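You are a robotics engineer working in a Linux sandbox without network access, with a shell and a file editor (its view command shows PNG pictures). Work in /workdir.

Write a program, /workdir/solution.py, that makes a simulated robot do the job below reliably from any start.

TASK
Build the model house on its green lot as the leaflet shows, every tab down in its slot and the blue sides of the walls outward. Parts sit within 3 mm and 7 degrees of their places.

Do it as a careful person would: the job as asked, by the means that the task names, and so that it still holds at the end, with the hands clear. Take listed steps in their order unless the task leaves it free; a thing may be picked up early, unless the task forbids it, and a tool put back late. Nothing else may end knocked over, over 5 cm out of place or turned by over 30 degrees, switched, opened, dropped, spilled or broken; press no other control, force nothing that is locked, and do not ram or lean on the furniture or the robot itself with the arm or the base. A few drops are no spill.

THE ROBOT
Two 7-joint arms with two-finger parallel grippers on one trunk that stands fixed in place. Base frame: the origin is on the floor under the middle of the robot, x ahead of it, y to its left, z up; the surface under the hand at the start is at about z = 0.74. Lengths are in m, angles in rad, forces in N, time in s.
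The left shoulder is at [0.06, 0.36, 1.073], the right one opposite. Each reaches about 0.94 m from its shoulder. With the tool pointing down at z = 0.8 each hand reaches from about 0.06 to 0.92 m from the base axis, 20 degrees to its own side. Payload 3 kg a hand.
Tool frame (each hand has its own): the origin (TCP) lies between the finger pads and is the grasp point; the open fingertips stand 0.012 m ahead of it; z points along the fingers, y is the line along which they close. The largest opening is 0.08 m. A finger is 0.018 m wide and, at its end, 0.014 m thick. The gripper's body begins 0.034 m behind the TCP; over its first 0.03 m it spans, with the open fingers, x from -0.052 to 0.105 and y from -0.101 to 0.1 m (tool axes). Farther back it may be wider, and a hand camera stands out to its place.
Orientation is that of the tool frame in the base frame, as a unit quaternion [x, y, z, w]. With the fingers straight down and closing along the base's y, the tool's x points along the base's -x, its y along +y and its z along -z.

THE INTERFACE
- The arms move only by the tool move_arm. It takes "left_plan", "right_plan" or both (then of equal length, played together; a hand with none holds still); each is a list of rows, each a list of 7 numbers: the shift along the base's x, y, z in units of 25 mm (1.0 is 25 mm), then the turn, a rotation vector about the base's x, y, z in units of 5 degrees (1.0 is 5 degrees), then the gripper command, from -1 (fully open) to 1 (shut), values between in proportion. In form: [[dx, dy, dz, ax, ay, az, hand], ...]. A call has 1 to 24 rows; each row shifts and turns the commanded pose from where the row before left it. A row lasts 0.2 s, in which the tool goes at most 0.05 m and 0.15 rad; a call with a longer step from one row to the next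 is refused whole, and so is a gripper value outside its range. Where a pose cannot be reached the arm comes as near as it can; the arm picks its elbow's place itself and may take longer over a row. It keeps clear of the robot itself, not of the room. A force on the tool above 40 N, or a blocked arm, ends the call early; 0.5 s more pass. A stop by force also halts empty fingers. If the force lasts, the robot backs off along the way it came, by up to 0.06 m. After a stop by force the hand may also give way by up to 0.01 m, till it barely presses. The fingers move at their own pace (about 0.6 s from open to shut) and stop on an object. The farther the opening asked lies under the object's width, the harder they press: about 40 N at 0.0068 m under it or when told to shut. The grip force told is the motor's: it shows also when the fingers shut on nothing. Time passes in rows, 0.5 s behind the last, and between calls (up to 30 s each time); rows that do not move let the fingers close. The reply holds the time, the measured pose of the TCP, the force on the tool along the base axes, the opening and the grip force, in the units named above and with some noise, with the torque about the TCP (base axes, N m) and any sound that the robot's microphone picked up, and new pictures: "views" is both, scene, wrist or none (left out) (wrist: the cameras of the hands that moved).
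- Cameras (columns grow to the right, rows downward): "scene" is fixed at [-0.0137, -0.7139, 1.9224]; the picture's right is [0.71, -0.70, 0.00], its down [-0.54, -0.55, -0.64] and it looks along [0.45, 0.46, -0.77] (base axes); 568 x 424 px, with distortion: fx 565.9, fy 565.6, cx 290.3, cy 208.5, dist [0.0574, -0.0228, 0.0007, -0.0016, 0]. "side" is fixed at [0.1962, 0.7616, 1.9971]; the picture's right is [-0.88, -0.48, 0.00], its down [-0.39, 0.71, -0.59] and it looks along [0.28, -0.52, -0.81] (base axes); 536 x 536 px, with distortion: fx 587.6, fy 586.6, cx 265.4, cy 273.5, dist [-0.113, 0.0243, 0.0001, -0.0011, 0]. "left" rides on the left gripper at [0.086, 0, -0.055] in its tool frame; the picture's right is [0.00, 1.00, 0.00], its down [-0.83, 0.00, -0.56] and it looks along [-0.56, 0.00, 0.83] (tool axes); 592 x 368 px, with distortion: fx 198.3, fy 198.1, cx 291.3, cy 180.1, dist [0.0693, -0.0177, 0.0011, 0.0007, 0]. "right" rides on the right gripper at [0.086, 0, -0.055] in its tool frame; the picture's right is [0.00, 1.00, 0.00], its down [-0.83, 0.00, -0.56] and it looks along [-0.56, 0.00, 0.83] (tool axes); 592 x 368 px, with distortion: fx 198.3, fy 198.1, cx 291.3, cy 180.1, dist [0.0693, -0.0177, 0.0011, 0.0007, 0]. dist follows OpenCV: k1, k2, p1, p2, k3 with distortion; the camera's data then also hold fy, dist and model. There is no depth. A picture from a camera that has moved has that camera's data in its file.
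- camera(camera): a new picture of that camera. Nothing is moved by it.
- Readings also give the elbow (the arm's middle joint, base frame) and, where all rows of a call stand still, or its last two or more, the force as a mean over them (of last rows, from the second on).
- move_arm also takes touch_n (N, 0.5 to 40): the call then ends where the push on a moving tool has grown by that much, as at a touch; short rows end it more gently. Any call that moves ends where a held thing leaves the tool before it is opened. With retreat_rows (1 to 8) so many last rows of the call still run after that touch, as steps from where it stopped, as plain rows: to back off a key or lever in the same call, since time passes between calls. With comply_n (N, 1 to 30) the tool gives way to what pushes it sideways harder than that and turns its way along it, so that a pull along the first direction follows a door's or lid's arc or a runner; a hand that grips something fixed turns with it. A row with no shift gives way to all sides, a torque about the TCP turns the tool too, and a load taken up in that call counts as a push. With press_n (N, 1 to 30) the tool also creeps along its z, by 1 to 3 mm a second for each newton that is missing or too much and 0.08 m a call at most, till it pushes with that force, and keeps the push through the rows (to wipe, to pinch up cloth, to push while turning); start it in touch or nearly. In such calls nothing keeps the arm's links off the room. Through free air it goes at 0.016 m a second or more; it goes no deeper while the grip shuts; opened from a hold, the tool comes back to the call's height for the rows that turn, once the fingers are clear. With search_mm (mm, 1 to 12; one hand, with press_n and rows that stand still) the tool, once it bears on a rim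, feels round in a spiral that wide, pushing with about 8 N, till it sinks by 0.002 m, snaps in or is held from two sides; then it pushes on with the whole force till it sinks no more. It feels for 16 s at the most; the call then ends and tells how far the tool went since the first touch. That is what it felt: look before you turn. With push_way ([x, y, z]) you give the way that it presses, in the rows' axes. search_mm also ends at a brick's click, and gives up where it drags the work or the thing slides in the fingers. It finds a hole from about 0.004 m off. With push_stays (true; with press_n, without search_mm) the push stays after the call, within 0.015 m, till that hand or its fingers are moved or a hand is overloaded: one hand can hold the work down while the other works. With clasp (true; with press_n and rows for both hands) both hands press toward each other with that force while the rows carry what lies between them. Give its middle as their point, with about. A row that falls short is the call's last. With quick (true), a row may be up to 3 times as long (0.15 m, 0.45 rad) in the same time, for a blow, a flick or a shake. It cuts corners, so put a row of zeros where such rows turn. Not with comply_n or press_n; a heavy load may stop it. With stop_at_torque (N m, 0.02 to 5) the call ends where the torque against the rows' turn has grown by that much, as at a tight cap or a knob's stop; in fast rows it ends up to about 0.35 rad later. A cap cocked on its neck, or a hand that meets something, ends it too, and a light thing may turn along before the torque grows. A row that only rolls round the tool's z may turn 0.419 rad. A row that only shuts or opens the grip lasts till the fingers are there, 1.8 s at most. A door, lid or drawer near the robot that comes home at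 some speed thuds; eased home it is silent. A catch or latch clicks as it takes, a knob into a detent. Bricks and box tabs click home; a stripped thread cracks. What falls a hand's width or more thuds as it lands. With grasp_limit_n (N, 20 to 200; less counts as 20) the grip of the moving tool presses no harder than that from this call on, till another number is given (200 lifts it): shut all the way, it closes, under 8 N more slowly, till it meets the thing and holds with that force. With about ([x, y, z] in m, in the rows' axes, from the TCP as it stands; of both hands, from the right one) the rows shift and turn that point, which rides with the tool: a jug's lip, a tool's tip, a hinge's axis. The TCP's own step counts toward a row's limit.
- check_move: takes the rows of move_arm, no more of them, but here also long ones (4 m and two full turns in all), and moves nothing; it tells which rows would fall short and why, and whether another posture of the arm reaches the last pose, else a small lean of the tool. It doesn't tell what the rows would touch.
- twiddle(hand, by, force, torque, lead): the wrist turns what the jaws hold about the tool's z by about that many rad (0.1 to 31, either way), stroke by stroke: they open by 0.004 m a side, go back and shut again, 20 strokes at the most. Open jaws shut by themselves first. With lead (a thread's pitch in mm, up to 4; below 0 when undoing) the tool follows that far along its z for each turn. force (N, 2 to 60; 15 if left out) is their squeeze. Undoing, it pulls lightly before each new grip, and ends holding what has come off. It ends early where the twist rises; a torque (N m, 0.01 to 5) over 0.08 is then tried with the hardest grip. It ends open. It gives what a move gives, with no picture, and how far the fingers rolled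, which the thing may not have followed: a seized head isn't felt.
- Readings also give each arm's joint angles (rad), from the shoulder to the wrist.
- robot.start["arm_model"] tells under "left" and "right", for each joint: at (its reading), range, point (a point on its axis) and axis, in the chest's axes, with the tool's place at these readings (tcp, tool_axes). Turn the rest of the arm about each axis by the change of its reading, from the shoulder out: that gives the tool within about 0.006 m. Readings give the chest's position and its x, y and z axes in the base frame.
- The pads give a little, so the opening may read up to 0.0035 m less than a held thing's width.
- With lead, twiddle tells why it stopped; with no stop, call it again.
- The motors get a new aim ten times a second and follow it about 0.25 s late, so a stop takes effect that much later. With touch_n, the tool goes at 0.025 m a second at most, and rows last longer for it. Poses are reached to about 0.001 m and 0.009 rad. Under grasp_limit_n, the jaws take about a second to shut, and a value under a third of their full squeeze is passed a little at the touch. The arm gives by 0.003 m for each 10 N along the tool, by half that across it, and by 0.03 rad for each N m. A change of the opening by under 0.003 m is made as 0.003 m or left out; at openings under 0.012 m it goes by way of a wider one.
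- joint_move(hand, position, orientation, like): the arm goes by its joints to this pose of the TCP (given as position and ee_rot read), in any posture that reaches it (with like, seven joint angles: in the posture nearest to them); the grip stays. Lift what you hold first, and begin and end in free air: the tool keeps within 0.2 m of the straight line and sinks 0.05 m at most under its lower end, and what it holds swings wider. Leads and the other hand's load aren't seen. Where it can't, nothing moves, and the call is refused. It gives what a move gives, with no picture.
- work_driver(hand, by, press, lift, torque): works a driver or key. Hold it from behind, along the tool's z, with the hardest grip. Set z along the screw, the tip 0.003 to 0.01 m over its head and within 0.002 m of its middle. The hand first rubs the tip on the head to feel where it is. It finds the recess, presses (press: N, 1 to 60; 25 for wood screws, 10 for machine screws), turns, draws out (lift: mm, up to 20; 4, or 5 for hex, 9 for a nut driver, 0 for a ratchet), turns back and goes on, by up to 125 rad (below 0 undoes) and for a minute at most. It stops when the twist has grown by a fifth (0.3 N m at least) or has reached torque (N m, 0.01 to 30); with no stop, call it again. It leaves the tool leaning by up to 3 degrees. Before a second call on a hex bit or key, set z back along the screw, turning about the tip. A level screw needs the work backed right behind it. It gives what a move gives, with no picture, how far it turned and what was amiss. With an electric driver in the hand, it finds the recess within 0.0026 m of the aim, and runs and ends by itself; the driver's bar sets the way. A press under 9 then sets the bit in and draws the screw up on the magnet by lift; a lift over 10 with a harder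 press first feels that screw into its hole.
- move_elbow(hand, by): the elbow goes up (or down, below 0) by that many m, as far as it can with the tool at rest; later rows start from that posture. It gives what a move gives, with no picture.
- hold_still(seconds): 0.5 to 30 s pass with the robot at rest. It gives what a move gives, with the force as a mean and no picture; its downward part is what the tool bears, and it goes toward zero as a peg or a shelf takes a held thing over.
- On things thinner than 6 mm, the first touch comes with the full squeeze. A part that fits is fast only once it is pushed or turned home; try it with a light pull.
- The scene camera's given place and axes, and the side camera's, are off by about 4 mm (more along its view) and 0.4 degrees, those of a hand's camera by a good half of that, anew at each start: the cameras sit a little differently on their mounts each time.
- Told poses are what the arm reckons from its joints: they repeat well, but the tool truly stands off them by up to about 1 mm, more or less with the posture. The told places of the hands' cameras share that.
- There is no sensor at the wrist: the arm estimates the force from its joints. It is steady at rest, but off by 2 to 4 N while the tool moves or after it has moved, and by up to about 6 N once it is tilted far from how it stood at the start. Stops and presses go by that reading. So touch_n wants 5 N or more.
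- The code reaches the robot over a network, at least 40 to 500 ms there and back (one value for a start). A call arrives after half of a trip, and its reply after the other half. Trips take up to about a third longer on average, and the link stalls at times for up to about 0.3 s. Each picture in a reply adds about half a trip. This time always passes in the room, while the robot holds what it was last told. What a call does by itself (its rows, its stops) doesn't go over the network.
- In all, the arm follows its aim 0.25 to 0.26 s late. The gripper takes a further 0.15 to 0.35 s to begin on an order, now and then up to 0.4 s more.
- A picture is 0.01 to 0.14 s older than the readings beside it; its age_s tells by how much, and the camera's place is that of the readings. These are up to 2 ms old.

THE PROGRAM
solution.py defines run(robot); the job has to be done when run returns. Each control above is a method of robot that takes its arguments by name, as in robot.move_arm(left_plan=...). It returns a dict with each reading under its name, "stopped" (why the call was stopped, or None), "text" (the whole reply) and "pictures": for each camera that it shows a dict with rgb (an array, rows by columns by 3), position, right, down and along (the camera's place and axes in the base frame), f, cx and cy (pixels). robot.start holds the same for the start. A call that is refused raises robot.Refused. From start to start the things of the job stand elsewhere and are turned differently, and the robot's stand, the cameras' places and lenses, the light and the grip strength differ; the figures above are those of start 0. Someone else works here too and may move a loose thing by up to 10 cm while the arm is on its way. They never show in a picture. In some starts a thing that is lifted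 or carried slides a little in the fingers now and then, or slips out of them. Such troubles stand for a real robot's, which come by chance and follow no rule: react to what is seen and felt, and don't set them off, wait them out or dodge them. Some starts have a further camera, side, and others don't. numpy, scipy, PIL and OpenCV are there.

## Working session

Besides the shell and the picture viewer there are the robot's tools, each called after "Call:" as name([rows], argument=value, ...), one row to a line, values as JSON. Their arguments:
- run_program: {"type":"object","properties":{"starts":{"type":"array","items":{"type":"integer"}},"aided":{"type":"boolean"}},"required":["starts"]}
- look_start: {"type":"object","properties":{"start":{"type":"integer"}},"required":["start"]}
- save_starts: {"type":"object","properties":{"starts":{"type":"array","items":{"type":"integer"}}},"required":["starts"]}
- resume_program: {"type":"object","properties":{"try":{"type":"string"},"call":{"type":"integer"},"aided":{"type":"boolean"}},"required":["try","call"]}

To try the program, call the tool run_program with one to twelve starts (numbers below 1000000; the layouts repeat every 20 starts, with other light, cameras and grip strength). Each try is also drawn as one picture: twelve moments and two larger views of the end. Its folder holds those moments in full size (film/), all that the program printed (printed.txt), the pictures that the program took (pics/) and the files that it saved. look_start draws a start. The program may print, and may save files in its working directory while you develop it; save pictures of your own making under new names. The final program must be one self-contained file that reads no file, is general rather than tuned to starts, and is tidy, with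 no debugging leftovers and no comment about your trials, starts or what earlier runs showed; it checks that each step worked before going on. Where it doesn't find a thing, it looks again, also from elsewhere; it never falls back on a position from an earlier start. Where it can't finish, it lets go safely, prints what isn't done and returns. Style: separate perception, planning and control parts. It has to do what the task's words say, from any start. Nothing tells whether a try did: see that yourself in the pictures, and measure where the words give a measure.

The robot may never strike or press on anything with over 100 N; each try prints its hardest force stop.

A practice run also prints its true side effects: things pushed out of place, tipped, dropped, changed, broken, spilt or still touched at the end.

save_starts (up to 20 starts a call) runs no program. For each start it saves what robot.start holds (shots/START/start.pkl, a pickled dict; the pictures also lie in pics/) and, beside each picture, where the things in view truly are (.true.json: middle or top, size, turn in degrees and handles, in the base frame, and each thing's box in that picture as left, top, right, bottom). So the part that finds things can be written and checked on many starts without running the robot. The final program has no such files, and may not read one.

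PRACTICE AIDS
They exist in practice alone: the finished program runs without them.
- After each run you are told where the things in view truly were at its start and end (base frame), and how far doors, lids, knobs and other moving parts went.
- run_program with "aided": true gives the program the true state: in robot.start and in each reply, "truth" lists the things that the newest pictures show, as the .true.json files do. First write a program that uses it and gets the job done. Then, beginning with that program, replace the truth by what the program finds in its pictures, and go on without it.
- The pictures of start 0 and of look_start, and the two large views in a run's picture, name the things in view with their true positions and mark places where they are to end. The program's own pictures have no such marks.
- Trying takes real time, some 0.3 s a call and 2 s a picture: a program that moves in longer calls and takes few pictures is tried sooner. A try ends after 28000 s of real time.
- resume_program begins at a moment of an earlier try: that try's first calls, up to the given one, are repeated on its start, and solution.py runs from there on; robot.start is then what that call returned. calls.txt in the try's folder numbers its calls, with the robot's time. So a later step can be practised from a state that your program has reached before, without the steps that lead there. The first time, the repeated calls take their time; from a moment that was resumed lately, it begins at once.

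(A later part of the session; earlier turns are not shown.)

```bash
cd /workdir && sed -n 285,470p src/d_planning.py
```

```text
        costs[live[(points[..., 2] < self.relief.at(points) - 0.5 * MM).any(1)]] = np.inf
        return costs

    def seat_costs(self, arm, grasps):
        """The same for each seat of the destination, where the hand's camera should see the part."""
        eyes = (grasps.poses @ CAMERA_ON_TOOL)[:, :3, 3] - self.part.kind.body.middle
        return np.array([self.rough_costs(arm, seat, grasps) + cost
                         + 6 * self.destination.blindness[(eyes @ (SIGHT_LINES @ seat[:3, :3]).T).argmax(1)]
                         for seat, cost in zip(self.destination.seats, self.destination.costs)])

    def openings(self, n):
        """The openings, widest first, with which the gripper gets on and off the part in this grasp."""
        grasp, width = self.grasps.poses[n], self.grasps.widths[n]
        if Obstacles([Thing(FINGER, finger.pose) for finger in fingers(grasp, width + 1.5 * MM)]).room(
                self.itself.things, 1 * MM) < 0:
            return []
        return [opening for opening in np.clip([width + 16 * MM, width + 9 * MM], 14 * MM, WIDEST)
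                if all(self.itself.room(gripper(backed(grasp, back), opening), 1 * MM) >= 0
                       for back in (0, 0.012, 0.028))]

    def way_room(self, arm, tool, opening, aside, leeway=0):
        """The room for the hand at a tool pose, on its way back from there, and shifted aside; or None."""
        least = 6 * MM
        for at in (tool, backed(tool, 0.015), backed(tool, BACK_OFF), shift(aside) @ tool):
            if not np.isfinite(arm.strain(at)):
                return None
            least = min(least, self.scenes[arm].room(arm.shape(at, opening), enough=-leeway))
            if least < -leeway:
                return None
        return least

    def can_pick(self, arm, n):
        tool = self.part.pose @ self.grasps.poses[n]
        plans = []
        for opening in self.openings(n):
            room = self.way_room(arm, tool, opening, 0.03 * EZ)
            if room is not None:
                slack = (opening - self.grasps.widths[n]) / 2
                plans.append(SimpleNamespace(arm=arm, grasp=self.grasps.poses[n], width=self.grasps.widths[n],
                                             opening=opening, cost=tightness(min(room, slack))))
        return cheapest(plans, 2)

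    def can_place(self, arm, k, n):
        return self.openings(n) and self.placing(arm, k, self.grasps.poses[n], self.grasps.widths[n])

    def placing(self, arm, k, grasp, width, leeway=0):
        seat, opening = self.destination.seats[k], np.clip(width + 9 * MM, 14 * MM, WIDEST)
        room = self.way_room(arm, seat @ grasp, opening, self.destination.side + 0.03 * EZ, leeway)
        return None if room is None else SimpleNamespace(seat=seat, index=k, opening=opening, cost=tightness(room))

    def direct(self):
        """A grasp with which one hand can both take the part and put it in its place."""
        picks = np.array([self.rough_costs(arm, self.part.pose, self.grasps) for arm in self.arms]) + self.grasps.costs
        costs = picks[:, None] + np.array([self.seat_costs(arm, self.grasps) for arm in self.arms])

        def plans():
            for a, k, n in in_order(costs, 2500):
                pick = self.can_pick(self.arms[a], n)
                place = pick and self.can_place(self.arms[a], k, n)
                if place:
                    yield SimpleNamespace(pick=pick, cost=costs[a, k, n] + pick.cost + place.cost)

        return cheapest(plans(), 14)

    def by_handover(self, relay=False):
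        """A grasp with which one hand can take the part and pass it to the other."""
        costs = np.array([self.rough_costs(arm, self.part.pose, self.grasps) for arm in self.arms]) + self.grasps.costs

        def plans():
            tried = [[], []]
            for a, n in in_order(costs, 600):
                grasp = self.grasps.poses[n]
                pick = is_novel(grasp, tried[a], 6 if relay else 16) and self.can_pick(self.arms[a], n)
                if pick:
                    tried[a].append(grasp)
                    passing = self.handover(self.arms[a], grasp, pick.width, relay)
                    if passing:
                        yield SimpleNamespace(pick=pick, cost=costs[a, n] + pick.cost + passing.cost + 2.5)

        return cheapest(plans(), 2 if relay else 4)

    def pick(self):
        plans = [self.direct()]
        if not plans[0] or plans[0].cost > 7:
            plans.append(self.by_handover())
        plan = cheapest(plans, 2) or self.by_handover(relay=True)
        return plan and plan.pick

    def place(self, arm, grasp, width):
        """The seat to which this arm can bring the part, held as it is."""
        twins = self.destination.twins
        costs = self.seat_costs(arm, Grasps(twins @ grasp, [width] * len(twins), [0] * len(twins)))

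        def plans():
            for k, n in in_order(costs, 600):
                place = self.placing(arm, k, twins[n] @ grasp, width, LEEWAY)
                if place:
                    place.seat, place.cost = place.seat @ twins[n], place.cost + costs[k, n]
                    yield place

        return cheapest(plans(), 8)

    def handover(self, giver, grasp, width, relay=False):
        """Where the giver holds the part out, and how the other hand takes it: to place it, or in a relay to pass it back."""
        taker = next(arm for arm in self.arms if arm is not giver)
        seats = self.seat_costs(taker, self.grasps)
        relative = inverse(grasp) @ self.grasps.poses
        costs = (0 if relay else seats.min(0)) + self.grasps.costs + 0.8 * (relative[:, 2, 2] - 0.1) ** 2
        live = np.flatnonzero(np.isfinite(costs))
        points = self.grasps.probes(relative[live], live)
        for piece in gripper(np.eye(4), width):
            distances = piece.kind.body.distance(apply(inverse(piece.pose), points.reshape(-1, 3)))
            costs[live[(distances.reshape(points.shape[:2]) < 3 * MM).any(1)]] = np.inf
        release = min(width + 9 * MM, WIDEST)
        holding = Obstacles(gripper(np.eye(4), width) + gripper(np.eye(4), release)[:2]
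                            + gripper(shift(0, 0, -0.02), release) + gripper(shift(0, 0, -BACK_OFF), release))

        def onward(n):
            if relay:
                return self.handover(taker, self.grasps.poses[n], self.grasps.widths[n])
            return cheapest((self.can_place(taker, k, n) for k, in in_order(seats[:, n], 6)), 1)

        def plans():
            tried = []
            for n, in in_order(costs, 400 if relay else 150):
                for opening in self.openings(n)[:1] if is_novel(self.grasps.poses[n], tried, 16) else ():
                    room = min(holding.room(gripper(backed(relative[n], back), opening), 8 * MM)
                               for back in (0, 0.02, BACK_OFF)) - 2 * MM
                    sequel = room >= 0 and onward(n)
                    if sequel or relay and room >= 0:
                        tried.append(self.grasps.poses[n])
                    meeting = sequel and self.meeting(giver, taker, relative[n], inverse(grasp), max(opening, release))
                    if meeting:
                        yield SimpleNamespace(
                            giver_tool=meeting.tool, grasp=self.grasps.poses[n], width=self.grasps.widths[n],
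                            opening=opening, release=release,
                            cost=costs[n] + tightness(room) + sequel.cost + meeting.cost)

        return cheapest(plans(), 2 if relay else 4)

    def aloft_costs(self, arm, tools):
        """What speaks against holding the tool in these poses in free air, and the arm's spine in each."""
        costs = arm.strain(tools) + np.where(np.isfinite(arm.strain(backed(tools, BACK_OFF))), 0, np.inf)
        spines = arm.spine(tools)
        low = (spines[..., 2] - arm.BALL_RADII < self.relief.at(spines) + 0.025).any(1)
        return np.where(low | (tools[:, 2, 2] > 0.2), np.inf, costs), spines

    def offers(self, giver):
        """The poses in which a hand can hold something out, low over the table: tools, costs and spines."""
        spots = np.array([(x, y, self.world.table.height + z) for x in (0.4, 0.5, 0.6)
                          for y in (-0.24, -0.12, 0, 0.12, 0.24) for z in (0.11, 0.15, 0.2, 0.27)])
        tools = np.vstack([shift(spot) @ MEETING_TURNS for spot in spots])
        costs, spines = self.aloft_costs(giver, tools)
        costs += 10 * (tools[:, 2, 3] + self.relief.at(tools[:, :3, 3]) - 2 * self.world.table.height - 0.11)
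        return [array[costs < 4] for array in (tools, costs, spines)]

    def meeting(self, giver, taker, relative, load, opening):
        """A pose for the giver's tool in which both arms are at ease."""
        tools, costs, spines = self.offers(giver)
        takers_costs, takers_spines = self.aloft_costs(taker, tools @ relative)
        apart = np.linalg.norm(spines[:, 3:, None] - takers_spines[:, None, 4:], axis=3).min((1, 2))
        costs = np.where(apart > 0.17, costs + takers_costs, np.inf)
        for k, in in_order(costs, 40):
            tool, taking = tools[k], tools[k] @ relative
            movers = [*giver.shape(tool, opening), *taker.shape(taking, opening), Thing(self.part.kind, tool @ load)]
            if self.scene.room(movers, 0.02, 0.02) >= 0.02 and all(
                    arms_clear(giver.shape(backed(tool, a), opening), taker.shape(backed(taking, b), opening))
                    for a, b in ((0, 0), (BACK_OFF, 0), (0, BACK_OFF))):
                return SimpleNamespace(tool=tool, cost=costs[k])
        return None

    def shove(self):
        """How the fingertips can push a part that lies too close to something out into the open."""
        part, table, others = self.part, self.world.table, Obstacles(self.world.known(self.part))
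        least = min(others.room([Thing(part.kind, shift(2 * MM * EZ) @ part.pose)]), 0) - 0.5 * MM

        def handles(at):
            return max(np.isfinite(self.rough_costs(arm, at, self.grasps)).sum() for arm in self.arms)

        def plans():
            for length, spin in itertools.product((0.03, 0.06, 0.1), ANY_TURN):
                slid = between(part.pose, shift(length * spin[:3, 0]) @ part.pose, 0.01, 1)
                if table.inset(apply(slid[-1], part.kind.body.middle)) > min(0.1, table.inset(part.middle)) and all(
                        others.room([Thing(part.kind, shift(2 * MM * EZ) @ at)]) >= least for at in slid):
                    plan = cheapest(self.pushers(spin, length), 4)
                    if plan:
```

```bash
cd /workdir && cat src/f_job.py
```

```text
# =============================================================================================
# The job
# =============================================================================================

SURVEY_SPOTS = [(0.36, 0.17), (0.6, 0.17), (0.6, 0.46), (0.36, 0.46)]
OVERSHOOT = 3 * MM
ATTEMPTS = 12


class Scout:
    """Gets the hands about, and keeps the world up to date with what their cameras see."""

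    def __init__(self, rig, world):
        self.rig, self.world = rig, world

    def try_travel(self, hand, goal, opening=None, close=False):
        """Take a hand to a pose, if there is a clear way; `close` lets it come right up to the other hand."""
        things, other, table = self.world.known(hand.part), self.rig.other(hand).shape, self.world.table
        scene = Obstacles(things + other, table) if close else Obstacles(things, table, other)
        load = hand.part and Thing(hand.part.kind, inverse(hand.grasp))
        route = Router(hand.arm, load, scene, hand.tool, goal, (hand.width, opening or hand.width)).plan()
        if not route:
            return False
        if opening and abs(opening - hand.opening) > 2 * MM:
            hand.follow(route[0], TRAVEL)
            hand.set_opening(opening)
            route = route[1:]
        hand.follow(sum(route, []), CARRY if load else TRAVEL)
        hand.raise_elbow()
        return True

    def travel(self, hand, goal, opening=None, close=False):
        if not self.try_travel(hand, goal, opening, close):
            raise Setback('the %s hand has no clear way' % hand.name)

    def park(self, hand):
        """Take an empty hand out of the way. Returns whether it is there."""
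        if hand.is_at(hand.arm.parking, 0.03, 5 * DEG):
            return True
        if hand.part or not self.try_travel(hand, hand.arm.parking, close=True):
            return False
        hand.unwind()
        return True

    def go_alone(self, hand, goal, opening=None):
        """Take a hand to a pose, with the other one out of the way if it can be."""
        parked = self.park(self.rig.other(hand))
        if not self.try_travel(hand, goal, opening, close=not parked):
            self.park(hand)
            self.park(self.rig.other(hand))
            self.travel(hand, goal, opening, close=True)

    def picture(self, hand):
        return self.rig.picture(hand, self.world)

    def look_at(self, points, distance, earlier, subject, hands=None):
        """A view of these points, from another side than the earlier views."""
        world, plans = self.world, []
        avoid = [unit(points.mean(0) - view.camera[:3, 3]) for view in earlier]
        for hand in hands or [hand for hand in self.rig.hands if not hand.part]:
            other = self.rig.other(hand)
            scene = Obstacles(world.known(), world.table, other.shape if other.part else other.arm.parked)
            plans.append(plan_view(hand.arm, hand.tool, points, distance, scene, Obstacles(world.known(subject)), avoid))
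        plan = cheapest(plans, 2)
        if not plan:
            raise Setback('no camera can get a view')
        hand = self.rig.hand_of(plan.arm)
        self.go_alone(hand, plan.tool, WIDEST)
        return self.picture(hand)

    def look_round(self, thing, distance, hands=None, count=3):
        """Views of a thing from different sides."""
        views = []
        for _ in range(count):
            views.append(self.look_at(landmarks(thing.kind, thing.pose), distance, views, thing, hands))
        self.world.review(views)
        return views

    def post_observer(self, worker, points, stops, avoid):
        """Bring the other hand to where it looks at these points across the worker's pads, clear of its next stops."""
        world, hand = self.world, self.rig.other(worker)
        working = worker.shape + [piece for stop in stops for piece in worker.arm.shape(stop, worker.width + 0.01)]
        plan = plan_view(hand.arm, hand.tool, points, 0.24, Obstacles(world.known(), world.table, working),
                         Obstacles(world.known(worker.part) + worker.shape), avoid, 30, 0.014, worker.tool[:3, 1])
        return [hand] if plan and self.try_travel(hand, plan.tool, WIDEST) else []

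    def sweep_table(self, pitch, yaw):
        views = []
        for hand in self.rig.hands:
            if hand.part or hand.tool[2, 3] < self.world.table.height + 0.24 and not self.park(hand):
                raise Setback('the %s hand is not free to search' % hand.name)
            hand.set_opening(WIDEST)
        for x, y in SURVEY_SPOTS:
            self.rig.move_both([camera_tool((x, y * hand.arm.side, 1.1), yaw * hand.arm.side * DEG, pitch * DEG)
                                for hand in self.rig.hands])
            views += [self.picture(hand) for hand in self.rig.hands]
        return views

    def survey(self):
        """Find everything, and calibrate both cameras on the lot."""
        world, views = self.world, self.sweep_table(28, 0)
        world.table.find_edges(views)
        world.stand.pose = find_stand(views, world.table)
        self.find_all([world.lot], views)
        world.calibrate(views)
        self.find_all([world.rack, world.strip], views)
        world.fill_rack()
        self.find_all(sorted((part for part in world.parts if part.kind not in RACK_ORDER),
                             key=lambda part: -part.kind.skin.area), views)
        world.calibrate(views + [view for hand in self.rig.hands for view in self.look_round(world.lot, 0.22, [hand])])

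    def find_all(self, things, views):
        spots = [self.world.find(thing, views)[1] for thing in things]
        for thing, spot in zip(things, spots):
            if thing.pose is None and not (spot is not None and self.examine(thing, spot, 0.24, 0.15)):
                self.hunt(thing, views)

    def examine(self, thing, spot, distance, radius):
        """Look at a spot from several sides till the thing is found there. Returns the views, or None."""
        views = []
        for count in (2, 3, 5):
            points = spot + 0.03 * sphere_points(20) if thing.pose is None else landmarks(thing.kind, thing.pose)
            while len(views) < count:
                views.append(self.look_at(points, distance, views, thing))
            self.world.review(views, thing)
            sure, likeliest = self.world.find(thing, views, (spot, radius))
            if sure and (np.linalg.norm(likeliest - spot) < 0.04 and distance < 0.25 or count > 2):
                return views
            if likeliest is not None and (sure or count > 2):
                spot, distance = likeliest, 0.2
                if not sure:
                    self.world.forget(thing)
        return None

    def hunt(self, thing, views=None):
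        """Search the whole table for a thing, and look closer at the likeliest place."""
        for pitch, yaw in ((28, 0), (42, 35), (15, -35)):
            self.world.forget(thing)
            if not views:
                views = self.sweep_table(pitch, yaw)
                self.world.review(views)
            likeliest = self.world.find(thing, views)[1]
            if likeliest is not None and (views := self.examine(thing, likeliest, 0.24, 0.15)):
                return views
            views = None
        self.world.forget(thing)
        raise Impasse('the %s is not to be found' % thing.kind.name)

    def locate(self, thing, distance=0.2, radius=0.15):
        """Make sure where a thing is. Returns the views that show it."""
        return thing.pose is not None and self.examine(thing, thing.middle, distance, radius) or self.hunt(thing)


class Builder:
    """Works through the leaflet, looking before each move and checking after it."""

    def __init__(self, robot):
        self.rig, self.world = Rig(robot), World()
        self.scout, self.arms = Scout(self.rig, self.world), [hand.arm for hand in self.rig.hands]
        self.steps = dict(zip(self.world.parts, LEAFLET_STEPS))
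        self.failed_grasps = {part: [] for part in self.steps}
        self.failed_sights = {part: [] for part in self.steps}
        self.placed, self.flawed = [], set()

    def build(self):
        self.persist(self.scout.survey)
        for part in self.steps:
            if part.kind is ROOF:
                self.mend()
            self.persist(self.install, part)
            self.placed.append(part)
        self.mend()

    def mend(self):
        """Look the house over, and see again to every part that does not sit right and can still be got at."""
        self.flawed.clear()
        for part in self.persist(self.inspect):
            if self.persist(lambda: self.check(part, self.scout.look_round(part, 0.2))):
                continue
            if any(burden in self.placed for burden in burdens(self.world, part)):
                self.flawed.add(part)
            else:
                self.placed.remove(part)
                self.persist(self.install, part)
                self.placed.append(part)

    def persist(self, action, *arguments):
        """Try an action again and again, putting things straight after each setback."""
        setback = None
        for _ in range(ATTEMPTS):
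            try:
                if setback:
                    self.recover(setback)
                return action(*arguments)
            except Setback as latest:
                setback = latest
                print('setback:', setback)
        raise Impasse(setback)

    def recover(self, setback):
        """Open fingers that hold nothing, and look for what was dropped or lost."""
        for hand in self.rig.hands:
            if not hand.part and hand.opening == 0:
                hand.let_go(min(hand.width + 12 * MM, WIDEST))
        if isinstance(setback, Dropped):
            part = setback.part
            part.pose = Relief(self.world.known(part), self.world.table).rest(part.kind, part.pose[None])[0]
            self.scout.locate(part, 0.3, 0.3)
        if isinstance(setback, Lost) and not self.scout.examine(setback.thing, setback.thing.middle, 0.25, 0.15):
            self.free_hands()
            self.scout.hunt(setback.thing)

    def free_hands(self):
        for hand in self.rig.hands:
            if hand.part:
                self.put_down(hand.part)

    def seat(self, part):
        return self.world.lot.pose @ self.steps[part][1]

    def destination(self, part):
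        return seat_on_lot(self.world, part, self.steps[part])

    def transfer(self, part, destination):
        return Transfer(self.world, self.arms, part, destination, self.failed_grasps[part])

    def is_seated(self, part, slack=1.0):
        off = misfit(part, self.seat(part))
        return off.aside < 1.8 * MM * slack and off.rise < 1.4 * MM * slack and off.turned < 3.5 * DEG * slack

    def is_started(self, part, rise=6.5 * MM):
        off = misfit(part, self.seat(part))
        return off.aside < 2.8 * MM and off.rise < rise and off.turned < 12 * DEG

    def inspect(self):
        """The placed parts that a look round the house does not show seated."""
        views, doubtful = self.scout.look_round(self.world.lot, 0.25), []
        for part in self.placed:
            fit = self.world.fit_in_slot(part, nearest_twin(part.kind, self.seat(part), part.pose), views)
            if fit.covered > 500 and not (fit.good and self.is_seated(part, 1.3)):
                doubtful.append(part)
            part.pose = nearest_twin(part.kind, self.seat(part), part.pose)
        return doubtful

    def install(self, part):
        """Bring one part to its seat, from whatever state it is in."""
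        if not self.rig.holder(part):
            self.free_hands()
            views = self.scout.locate(part)
            if self.is_started(part) and self.check(part, views):
                return
            self.fetch(part)
        place = self.arrange(part, self.destination(part))
        if not place:
            self.put_down(part, staging_ground(self.transfer(part, self.destination(part))))
            raise Setback('the %s has to be taken anew' % part.kind.name)
        watchers = self.insert(self.rig.holder(part), place)
        if not self.check(part, [self.scout.picture(hand) for hand in watchers]):
            raise Setback('the %s is not seen to be seated' % part.kind.name)

    def check(self, part, views):
        """Whether the part is seated; one that has only started into its slot is pressed home first."""
        for force in (12, 24, None):
            believed = part.pose
            if not self.world.fit_in_slot(part, nearest_twin(part.kind, self.seat(part), believed), views).good:
                part.pose = believed
                return False
            if self.is_seated(part, 1.0 if force else 1.5):
                part.pose = nearest_twin(part.kind, self.seat(part), part.pose)
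                return True
            if force and self.is_started(part) and self.press(part, force):
                views = self.scout.look_round(part, 0.2, count=2)
        return False

    def press(self, part, force):
        """Push a part down with the fingertips. Returns whether there was room to do so."""
        plan = plan_press(self.world, self.arms, part)
        if plan:
            hand, rise = self.rig.hand_of(plan.arm), max(misfit(part, self.seat(part)).rise, 0)
            self.scout.go_alone(hand, backed(plan.tool, 0.02), 1 * MM)
            hand.feel((backed(plan.tool, 4 * MM), GUARDED), (backed(plan.tool, -rise - 9 * MM), CREEP), touch=force)
            hand.follow([[backed(plan.tool, BACK_OFF)]], CAREFUL)
            part.pose = nearest_twin(part.kind, self.seat(part), part.pose)
        return bool(plan)

    def fetch(self, part):
        """Pick a part up, after clearing away whatever lies on it or bars the way to it."""
        world = self.world
        for burden in burdens(world, part):
            if burden not in self.placed and self.set_aside(burden):
                self.scout.locate(part)
        transfer = self.transfer(part, self.destination(part))
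        pick = transfer.pick()
        if not pick and (staging := staging_ground(transfer)):
            pick = self.transfer(part, staging).pick()
        if not pick:
            self.make_room(transfer)
            raise Setback('there was no room to take the ' + part.kind.name)
        self.pick_up(part, pick)

    def make_room(self, transfer):
        """Take away a loose part that lies close beside the wanted one, or else push that one into the open."""
        part = transfer.part
        gaps = {other: gap(part.kind.body, part.pose, other.kind.body, other.pose, 0.12)
                for other in self.world.known(part, *self.placed) if other in self.world.parts}
        nearest = min(gaps, key=gaps.get, default=None)
        slotted = any(part in self.world.riders(base) for base in self.world.bases)
        shove = not slotted and transfer.shove()
        if shove:
            self.shove(part, shove)
        elif nearest and gaps[nearest] < 0.12:
            self.set_aside(nearest)

    def shove(self, part, plan):
        hand = self.rig.hand_of(plan.arm)
        self.scout.go_alone(hand, backed(plan.tool, BACK_OFF), 1 * MM)
        if not self.world.confirm(part, self.scout.picture(hand)):
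            raise Setback('the %s is not seen where it was' % part.kind.name)
        if not hand.feel((backed(plan.tool, 5 * MM), GUARDED), (plan.tool, CREEP)):
            hand.feel((shift(plan.stroke) @ plan.tool, GUARDED))
            part.pose = shift((hand.tool - plan.tool)[:2, 3], 0) @ part.pose
        hand.follow([[backed(hand.tool, BACK_OFF)]], CAREFUL)

    def set_aside(self, part):
        """Get a loose part out of the way. Returns whether that could be done."""
        self.scout.locate(part)
        transfer = self.transfer(part, free_ground(self.world, part, 60))
        pick = transfer.pick()
        if pick:
            self.pick_up(part, pick)
            self.put_down(part)
        elif shove := transfer.shove():
            self.shove(part, shove)
        else:
            return False
        self.scout.locate(part)
        return True

    def pick_up(self, part, pick):
        hand = self.rig.hand_of(pick.arm)
        self.scout.go_alone(hand, backed(part.pose @ pick.grasp, BACK_OFF), pick.opening)
        if not self.world.confirm(part, self.scout.picture(hand)):
            self.failed_grasps[part].append(pick.grasp)
            raise Setback('the %s is not seen where it was' % part.kind.name)
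        self.close_in(hand, part, pick)
        taken_at = hand.tool
        if hand.feel((shift(0, 0, 14 * MM) @ taken_at, GUARDED), touch=2 * TOUCH):
            hand.feel((taken_at, CREEP))
            hand.let_go(pick.opening)
            self.failed_grasps[part].append(pick.grasp)
            raise Setback('the %s does not come free' % part.kind.name)

    def close_in(self, hand, part, plan):
        tool = part.pose @ plan.grasp
        self.failed_grasps[part].append(plan.grasp)
        touched = hand.feel((backed(tool, 0.03), CAREFUL), (backed(tool, 6 * MM), GUARDED)) or hand.feel((tool, CREEP))
        if touched and distance_between(hand.tool, tool) > 2.5 * MM:
            hand.follow([[backed(tool, BACK_OFF)]], CAREFUL)
            raise Setback('the fingers met something on their way to the ' + part.kind.name)
        hand.take(part, plan.grasp, plan.width)
        self.failed_grasps[part].pop()

    def arrange(self, part, destination):
        """How the held part gets to a destination, after the handovers that it needs; None if it cannot."""
        transfer = self.transfer(part, destination)
        for relays in ((False, True), (False,), ()):
            hand = self.rig.holder(part)
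            hold = hand.arm, hand.grasp, hand.part_width
            place = transfer.place(*hold)
            passing = not place and cheapest((transfer.handover(*hold, relay) for relay in relays), 1)
            if not passing:
                return place
            self.hand_over(hand, passing)

    def hand_over(self, giver, passing):
        taker, part = self.rig.other(giver), giver.part
        self.scout.go_alone(giver, passing.giver_tool)
        self.scout.travel(taker, backed(part.pose @ passing.grasp, BACK_OFF), passing.opening, close=True)
        expected = part.pose
        self.world.fit_in_hand(part, giver.tool, [self.scout.picture(hand) for hand in (taker, giver)])
        giver.grasp = inverse(part.pose) @ giver.tool
        moved = difference(part.pose @ passing.grasp, expected @ passing.grasp)
        if np.linalg.norm(moved[:3]) > 5 * MM or np.linalg.norm(moved[3:]) > 6 * DEG:
            raise Setback('the %s has shifted in the fingers' % part.kind.name)
        self.close_in(taker, part, passing)
        giver.let_go(passing.release)
        self.scout.park(giver)

    def put_down(self, part, destination=None):
        """Lay the held part on the table, if it can be at the given destination."""
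        place = destination and self.arrange(part, destination) or self.arrange(part, free_ground(self.world, part, 400))
        if not place:
            raise Setback('there is nowhere to put the %s down' % part.kind.name)
        hand = self.rig.holder(part)
        tool = place.seat @ hand.grasp
        self.scout.go_alone(hand, shift(0, 0, 0.025) @ tool)
        hand.feel((shift(0, 0, 8 * MM) @ tool, GUARDED), (shift(0, 0, -0.5 * MM) @ tool, CREEP))
        hand.let_go(place.opening)

    def insert(self, hand, place):
        """Put the held part into its slot and let go. Returns the hands whose cameras see it."""
        part, failed_sights = hand.part, self.failed_sights[hand.part]
        approach = Approach(self.world, part, place.seat, self.destination(part).side)
        self.scout.go_alone(hand, approach.hover @ hand.grasp)
        seated = approach.at(0) @ hand.grasp
        points = np.vstack([landmarks(part.kind, at)[::2] for at in (part.pose, approach.at(0))])
        watchers = [hand, *self.scout.post_observer(hand, points, [seated, backed(seated, BACK_OFF)], failed_sights)]
        for attempt in range(3):
            if not self.line_up(watchers, approach, place):
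                break
            self.lower(hand, approach, groping=attempt > 0)
            felt_home, seen = approach.offset[2] < 1.5 * MM, self.sight(watchers)[0].good
            if (seen or felt_home and attempt > 0) and self.is_started(part, (6.3 if felt_home else 4.8) * MM):
                hand.let_go(place.opening)
                return watchers
            hand.feel((shift(0, 0, approach.height - approach.offset[2]) @ hand.tool, GUARDED), touch=3 * TOUCH)
        failed_sights.append(unit(points.mean(0) - (watchers[-1].tool @ CAMERA_ON_TOOL)[:3, 3]))
        if len(failed_sights) % 2 == 0:
            self.failed_grasps[part].append(hand.grasp)
            self.put_down(part)
        raise Setback('the %s does not go in as it is held' % part.kind.name)

    def line_up(self, watchers, approach, place):
        """Bring the held part over its slot as the cameras see them both. Returns whether they make it out."""
        hand, part = watchers[0], approach.part
        for _ in range(3):
            fit, lot_seen = self.sight(watchers)
            if not fit.good and not fit.plausible:
                return False
            if not lot_seen:
                raise Lost(self.world.lot)
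            hover = approach.at(approach.height, 1) @ hand.grasp
            if not hand.is_at(hover, 15 * MM, 10 * DEG) or not self.transfer(part, self.destination(part)).placing(
                    hand.arm, place.index, hand.grasp, hand.part_width, LEEWAY):
                raise Setback('the %s or the lot has shifted' % part.kind.name)
            if hand.is_at(hover, 4 * MM, 2 * DEG):
                break
            hand.feel((hover, GUARDED))
        return True

    def lower(self, hand, approach, groping):
        """Gently down to the slot and, if the part goes in, firmly home."""
        entry = approach.part.kind.entry

        def tool(rise, aside=0):
            return approach.at(rise, aside) @ hand.grasp

        stops = [tool(approach.height, 1), tool(entry + 6 * MM, 1), tool(entry + 6 * MM)]
        touched = hand.feel(*[(stop, GUARDED) for stop in stops], (tool(entry + 2 * MM), CREEP))
        if touched and approach.offset[2] > entry + 3 * MM:
            return
        home = tool(-0.5 * MM if approach.leaning else -OVERSHOOT)
        hand.feel((home, CREEP), touch=2 * TOUCH)
        if approach.offset[2] > TAB_DEPTH - 1.5 * MM and groping:
            hand.grope(-approach.seat[:3, 2], 10, 3 * MM)
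        elif 1.2 * MM < approach.offset[2] < TAB_DEPTH - 1.5 * MM and not approach.leaning:
            hand.feel((home, CREEP), touch=3.5 * TOUCH)
        hand.ease()

    def sight(self, watchers):
        """Measure how the part is held and where the lot is. Returns the part's fit, and whether the lot is seen."""
        hand, world, lot = watchers[0], self.world, self.world.lot
        views = [self.scout.picture(watcher) for watcher in watchers]
        world.review(views, hand.part)
        fit, believed = world.fit_in_hand(hand.part, hand.tool, views), hand.part.pose
        lot_fit = world.fit_with_lot(hand.part, held_freedom(hand.tool), views)[1]
        if not lot_fit.good and world.find(lot, views, (lot.middle, 0.15), margin=1.5)[0]:
            hand.part.pose = believed
            lot_fit = world.fit_with_lot(hand.part, held_freedom(hand.tool), views)[1]
        if not fit.good:
            hand.part.pose = believed
        hand.grasp = inverse(hand.part.pose) @ hand.tool
        return fit, lot_fit.good or lot_fit.plausible

    def withdraw(self):
        """Lay down whatever is still held, and take both hands away."""
        self.free_hands()
        hands = sorted(self.rig.hands, key=lambda hand: -hand.tool[2, 3])
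        if not all([self.scout.park(hand) for hand in hands]) and not all([self.scout.park(hand) for hand in hands]):
            raise Setback('the hands have no clear way back')

    def release(self):
        """The last resort: lower what is held straight down onto whatever is there, and let go."""
        for hand in self.rig.hands:
            if hand.part:
                drop = lowest(hand.part.kind, hand.part.pose) - self.world.table.height
                hand.feel((shift(0, 0, -drop) @ hand.tool, GUARDED))
                hand.let_go(min(hand.width + 12 * MM, WIDEST))


def run(robot):
    builder = Builder(robot)
    for stage in (builder.build, lambda: builder.persist(builder.withdraw), builder.release):
        try:
            stage()
        except (Impasse, Setback) as reason:
            print('stopped:', reason)
    missing = [part.kind.name for part in builder.steps if part not in builder.placed or part in builder.flawed]
    print('not done: ' + ', '.join(missing) if missing else 'the house is built')
```

```bash
cd /workdir && cat src/e_control.py
```

```text
# =============================================================================================
# Control
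# =============================================================================================

# Strides and swings per row of 0.2 s.
TRAVEL, CARRY, CAREFUL, GUARDED, CREEP = (0.045, 0.14), (0.022, 0.1), (0.008, 0.05), (0.0025, 0.02), (0.001, 0.01)
TOUCH = 7.0
ROWS_PER_CALL = 24


class Dropped(Setback):
    def __init__(self, part):
        super().__init__('the %s slipped out of the fingers' % part.kind.name)
        self.part = part


class Lost(Setback):
    def __init__(self, thing):
        super().__init__('the %s is not seen where it was' % thing.kind.name)
        self.thing = thing


def paced(start, legs):
    """One pose per row along legs of (poses, pace); the tool comes to rest at the end of each."""
    rows = []
    for poses, (stride, swing) in legs:
        path = [rows[-1] if rows else start, *poses]
        spans = [max(distance_between(a, b) / stride, angle_between(a, b) / swing, 1e-9) for a, b in zip(path, path[1:])]
        marks = np.r_[0, np.cumsum(spans)]
        for mark in np.linspace(0, marks[-1], int(np.ceil(marks[-1])) + 1)[1:]:
            k = min(np.searchsorted(marks, mark), len(spans))
            rows.append(nudge(path[k - 1], difference(path[k], path[k - 1]) * (mark - marks[k - 1]) / spans[k - 1]))
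        rows.append(path[-1])
    return rows


class Hand:
    """One arm and its gripper: moves them, and keeps track of what they hold."""

    def __init__(self, rig, name):
        self.rig, self.name, self.arm, self.eye = rig, name, Arm(name, rig.robot.start), Eye()
        self.opening = WIDEST
        self.aim = self.part = self.grasp = self.part_width = self.held_width = None

    def read(self, what):
        return np.array(self.rig.reading['%s_%s' % (self.name, what)])

    @property
    def tool(self):
        return pose(Rotation.from_quat(self.read('ee_rot')).as_matrix(), self.read('position'))

    @property
    def origin(self):
        """The pose from which the next rows count: the last aim, and a share of the error made in reaching it."""
        if self.aim is None or not self.is_at(self.aim, 6 * MM, 3 * DEG):
            return self.tool
        return nudge(self.aim, 0.4 * difference(self.tool, self.aim))

    @property
    def width(self):
        return float(self.read('gripper_width'))

    @property
    def shape(self):
        return self.arm.shape(self.tool, self.width, self.read('joint angles'))

    @property
    def slouch(self):
        """How far the elbow has strayed from the top of its circle."""
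        return np.linalg.norm(self.read('elbow') - self.arm.links(self.tool[:3, 3], self.tool[:3, 2]).elbow)

    def is_at(self, goal, distance, angle):
        return distance_between(self.tool, goal) < distance and angle_between(self.tool, goal) < angle

    def rows(self, poses):
        """The rows that lead from the first of these poses through the others."""
        steps = [difference(b, a) / np.repeat([25 * MM, 5 * DEG], 3) for a, b in zip(poses, poses[1:])]
        return [[*step.tolist(), 1 - float(self.opening) / 0.04] for step in steps]

    def track_load(self):
        """Carry the held part's pose along, and notice when it is gone."""
        if self.part:
            self.part.pose = self.tool @ inverse(self.grasp)
            slipped = '(%s hand): the held thing left' % self.name in (self.rig.reading['stopped'] or '')
            if slipped or self.width < 0.45 * self.held_width:
                part, self.part = self.part, None
                raise Dropped(part)

    def follow(self, legs, pace):
        """Go through free air, and check that the hand got there."""
        if not legs:
            return
        goal = legs[-1][-1]
        stopped = self.rig.play({self: paced(self.origin, [(leg, pace) for leg in legs])})
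        if not stopped and not self.is_at(goal, 3 * MM, 2 * DEG) and self.is_at(goal, 12 * MM, 5 * DEG):
            self.aim = None
            stopped = self.rig.play({self: paced(self.tool, [([goal], CAREFUL)])})
        if stopped or not self.is_at(goal, 5 * MM, 3 * DEG):
            raise Setback('the %s hand did not get where it was sent' % self.name)

    def feel(self, *stages, touch=TOUCH):
        """Go to each (pose, pace) in turn, stopping at a touch. Returns whether something was touched."""
        return bool(self.rig.play({self: paced(self.origin, [([goal], pace) for goal, pace in stages])}, touch_n=touch))

    def ease(self):
        """Stop pushing against whatever holds the tool back."""
        if self.aim is not None and not self.is_at(self.aim, 1.2 * MM, 2 * DEG):
            self.rig.play({self: [self.tool] * 2})

    def grope(self, way, force, breadth):
        """Push along a way while feeling round for the hole."""
        self.rig.play({self: [self.origin] * 2}, press_n=force, search_mm=breadth / MM, push_way=way.tolist())
        self.aim = None

    def raise_elbow(self):
        if self.slouch > 0.07:
            self.rig.call('move_elbow', hand=self.name, by=0.2)

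    def unwind(self):
        """Take up the plain posture again, if the joints have wandered from it; the hand must be in free air."""
        tool = self.tool
        plain = self.arm.plain_posture(tool)
        if self.slouch > 0.07 or abs(self.read('joint angles')[0] - plain[0]) > 0.9:
            self.rig.call('joint_move', hand=self.name, position=tool[:3, 3].tolist(),
                          orientation=Rotation.from_matrix(tool[:3, :3]).as_quat().tolist(), like=plain.tolist())

    def set_opening(self, opening):
        if abs(opening - self.opening) > 2 * MM:
            self.opening = opening
            self.rig.play({self: [self.origin]})

    def take(self, part, grasp, width):
        """Close on a part, and check by the opening that it is between the fingers."""
        self.set_opening(0)
        if not max(width - 5 * MM, 1 * MM) < self.width < width + 4 * MM:
            raise Setback('the fingers did not close on the ' + part.kind.name)
        self.part, self.grasp, self.part_width, self.held_width = part, grasp, width, self.width

    def let_go(self, opening):
        """Open, and draw back along the fingers."""
        self.part = None
        self.set_opening(opening)
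        self.rig.play({self: paced(self.origin, [([backed(self.tool, 12 * MM)], (0.005, 0.05)),
                                                 ([backed(self.tool, BACK_OFF)], CARRY)])})


class Rig:
    """The robot: its two hands and its latest readings."""

    def __init__(self, robot):
        self.robot, self.reading = robot, robot.start
        self.hands = [Hand(self, name) for name in ('left', 'right')]

    def other(self, hand):
        return self.hands[hand is self.hands[0]]

    def holder(self, part):
        return next((hand for hand in self.hands if hand.part is part), None)

    def hand_of(self, arm):
        return next(hand for hand in self.hands if hand.arm is arm)

    def call(self, control, **arguments):
        try:
            self.reading = getattr(self.robot, control)(**arguments)
        except self.robot.Refused as refusal:
            raise Setback(refusal) from None
        for hand in self.hands:
            hand.track_load()

    def play(self, paths, **guards):
        """Play one pose per row for each hand given. Returns why the robot stopped early, or None."""
        count = max(map(len, paths.values()))
        paths = {hand: [hand.origin, *path, *path[-1:] * (count - len(path))] for hand, path in paths.items()}
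        for hand in paths:
            hand.aim = None
        for first in range(0, count, ROWS_PER_CALL):
            pieces = {hand: path[first:first + ROWS_PER_CALL + 1] for hand, path in paths.items()}
            if not all(hand.is_at(piece[0], 12 * MM, 5 * DEG) for hand, piece in pieces.items()):
                return 'fell short'
            self.call('move_arm', **{hand.name + '_plan': hand.rows(piece) for hand, piece in pieces.items()}, **guards)
            if self.reading['stopped']:
                return self.reading['stopped']
        for hand, path in paths.items():
            hand.aim = path[-1]
        return None

    def move_both(self, goals):
        """Both empty hands at once, on straight lines high above the table."""
        if self.play({hand: paced(hand.origin, [(hand.arm.sweep(hand.tool, goal), TRAVEL)])
                      for hand, goal in zip(self.hands, goals)}):
            raise Setback('the hands were stopped on their way')

    def picture(self, hand, world):
        picture = self.robot.camera(camera=hand.name)['pictures'][hand.name]
        robot_parts = fingers(hand.tool, hand.width) + self.other(hand).shape
        return View(hand.eye, picture, robot_parts, world.known(), world.table)
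```

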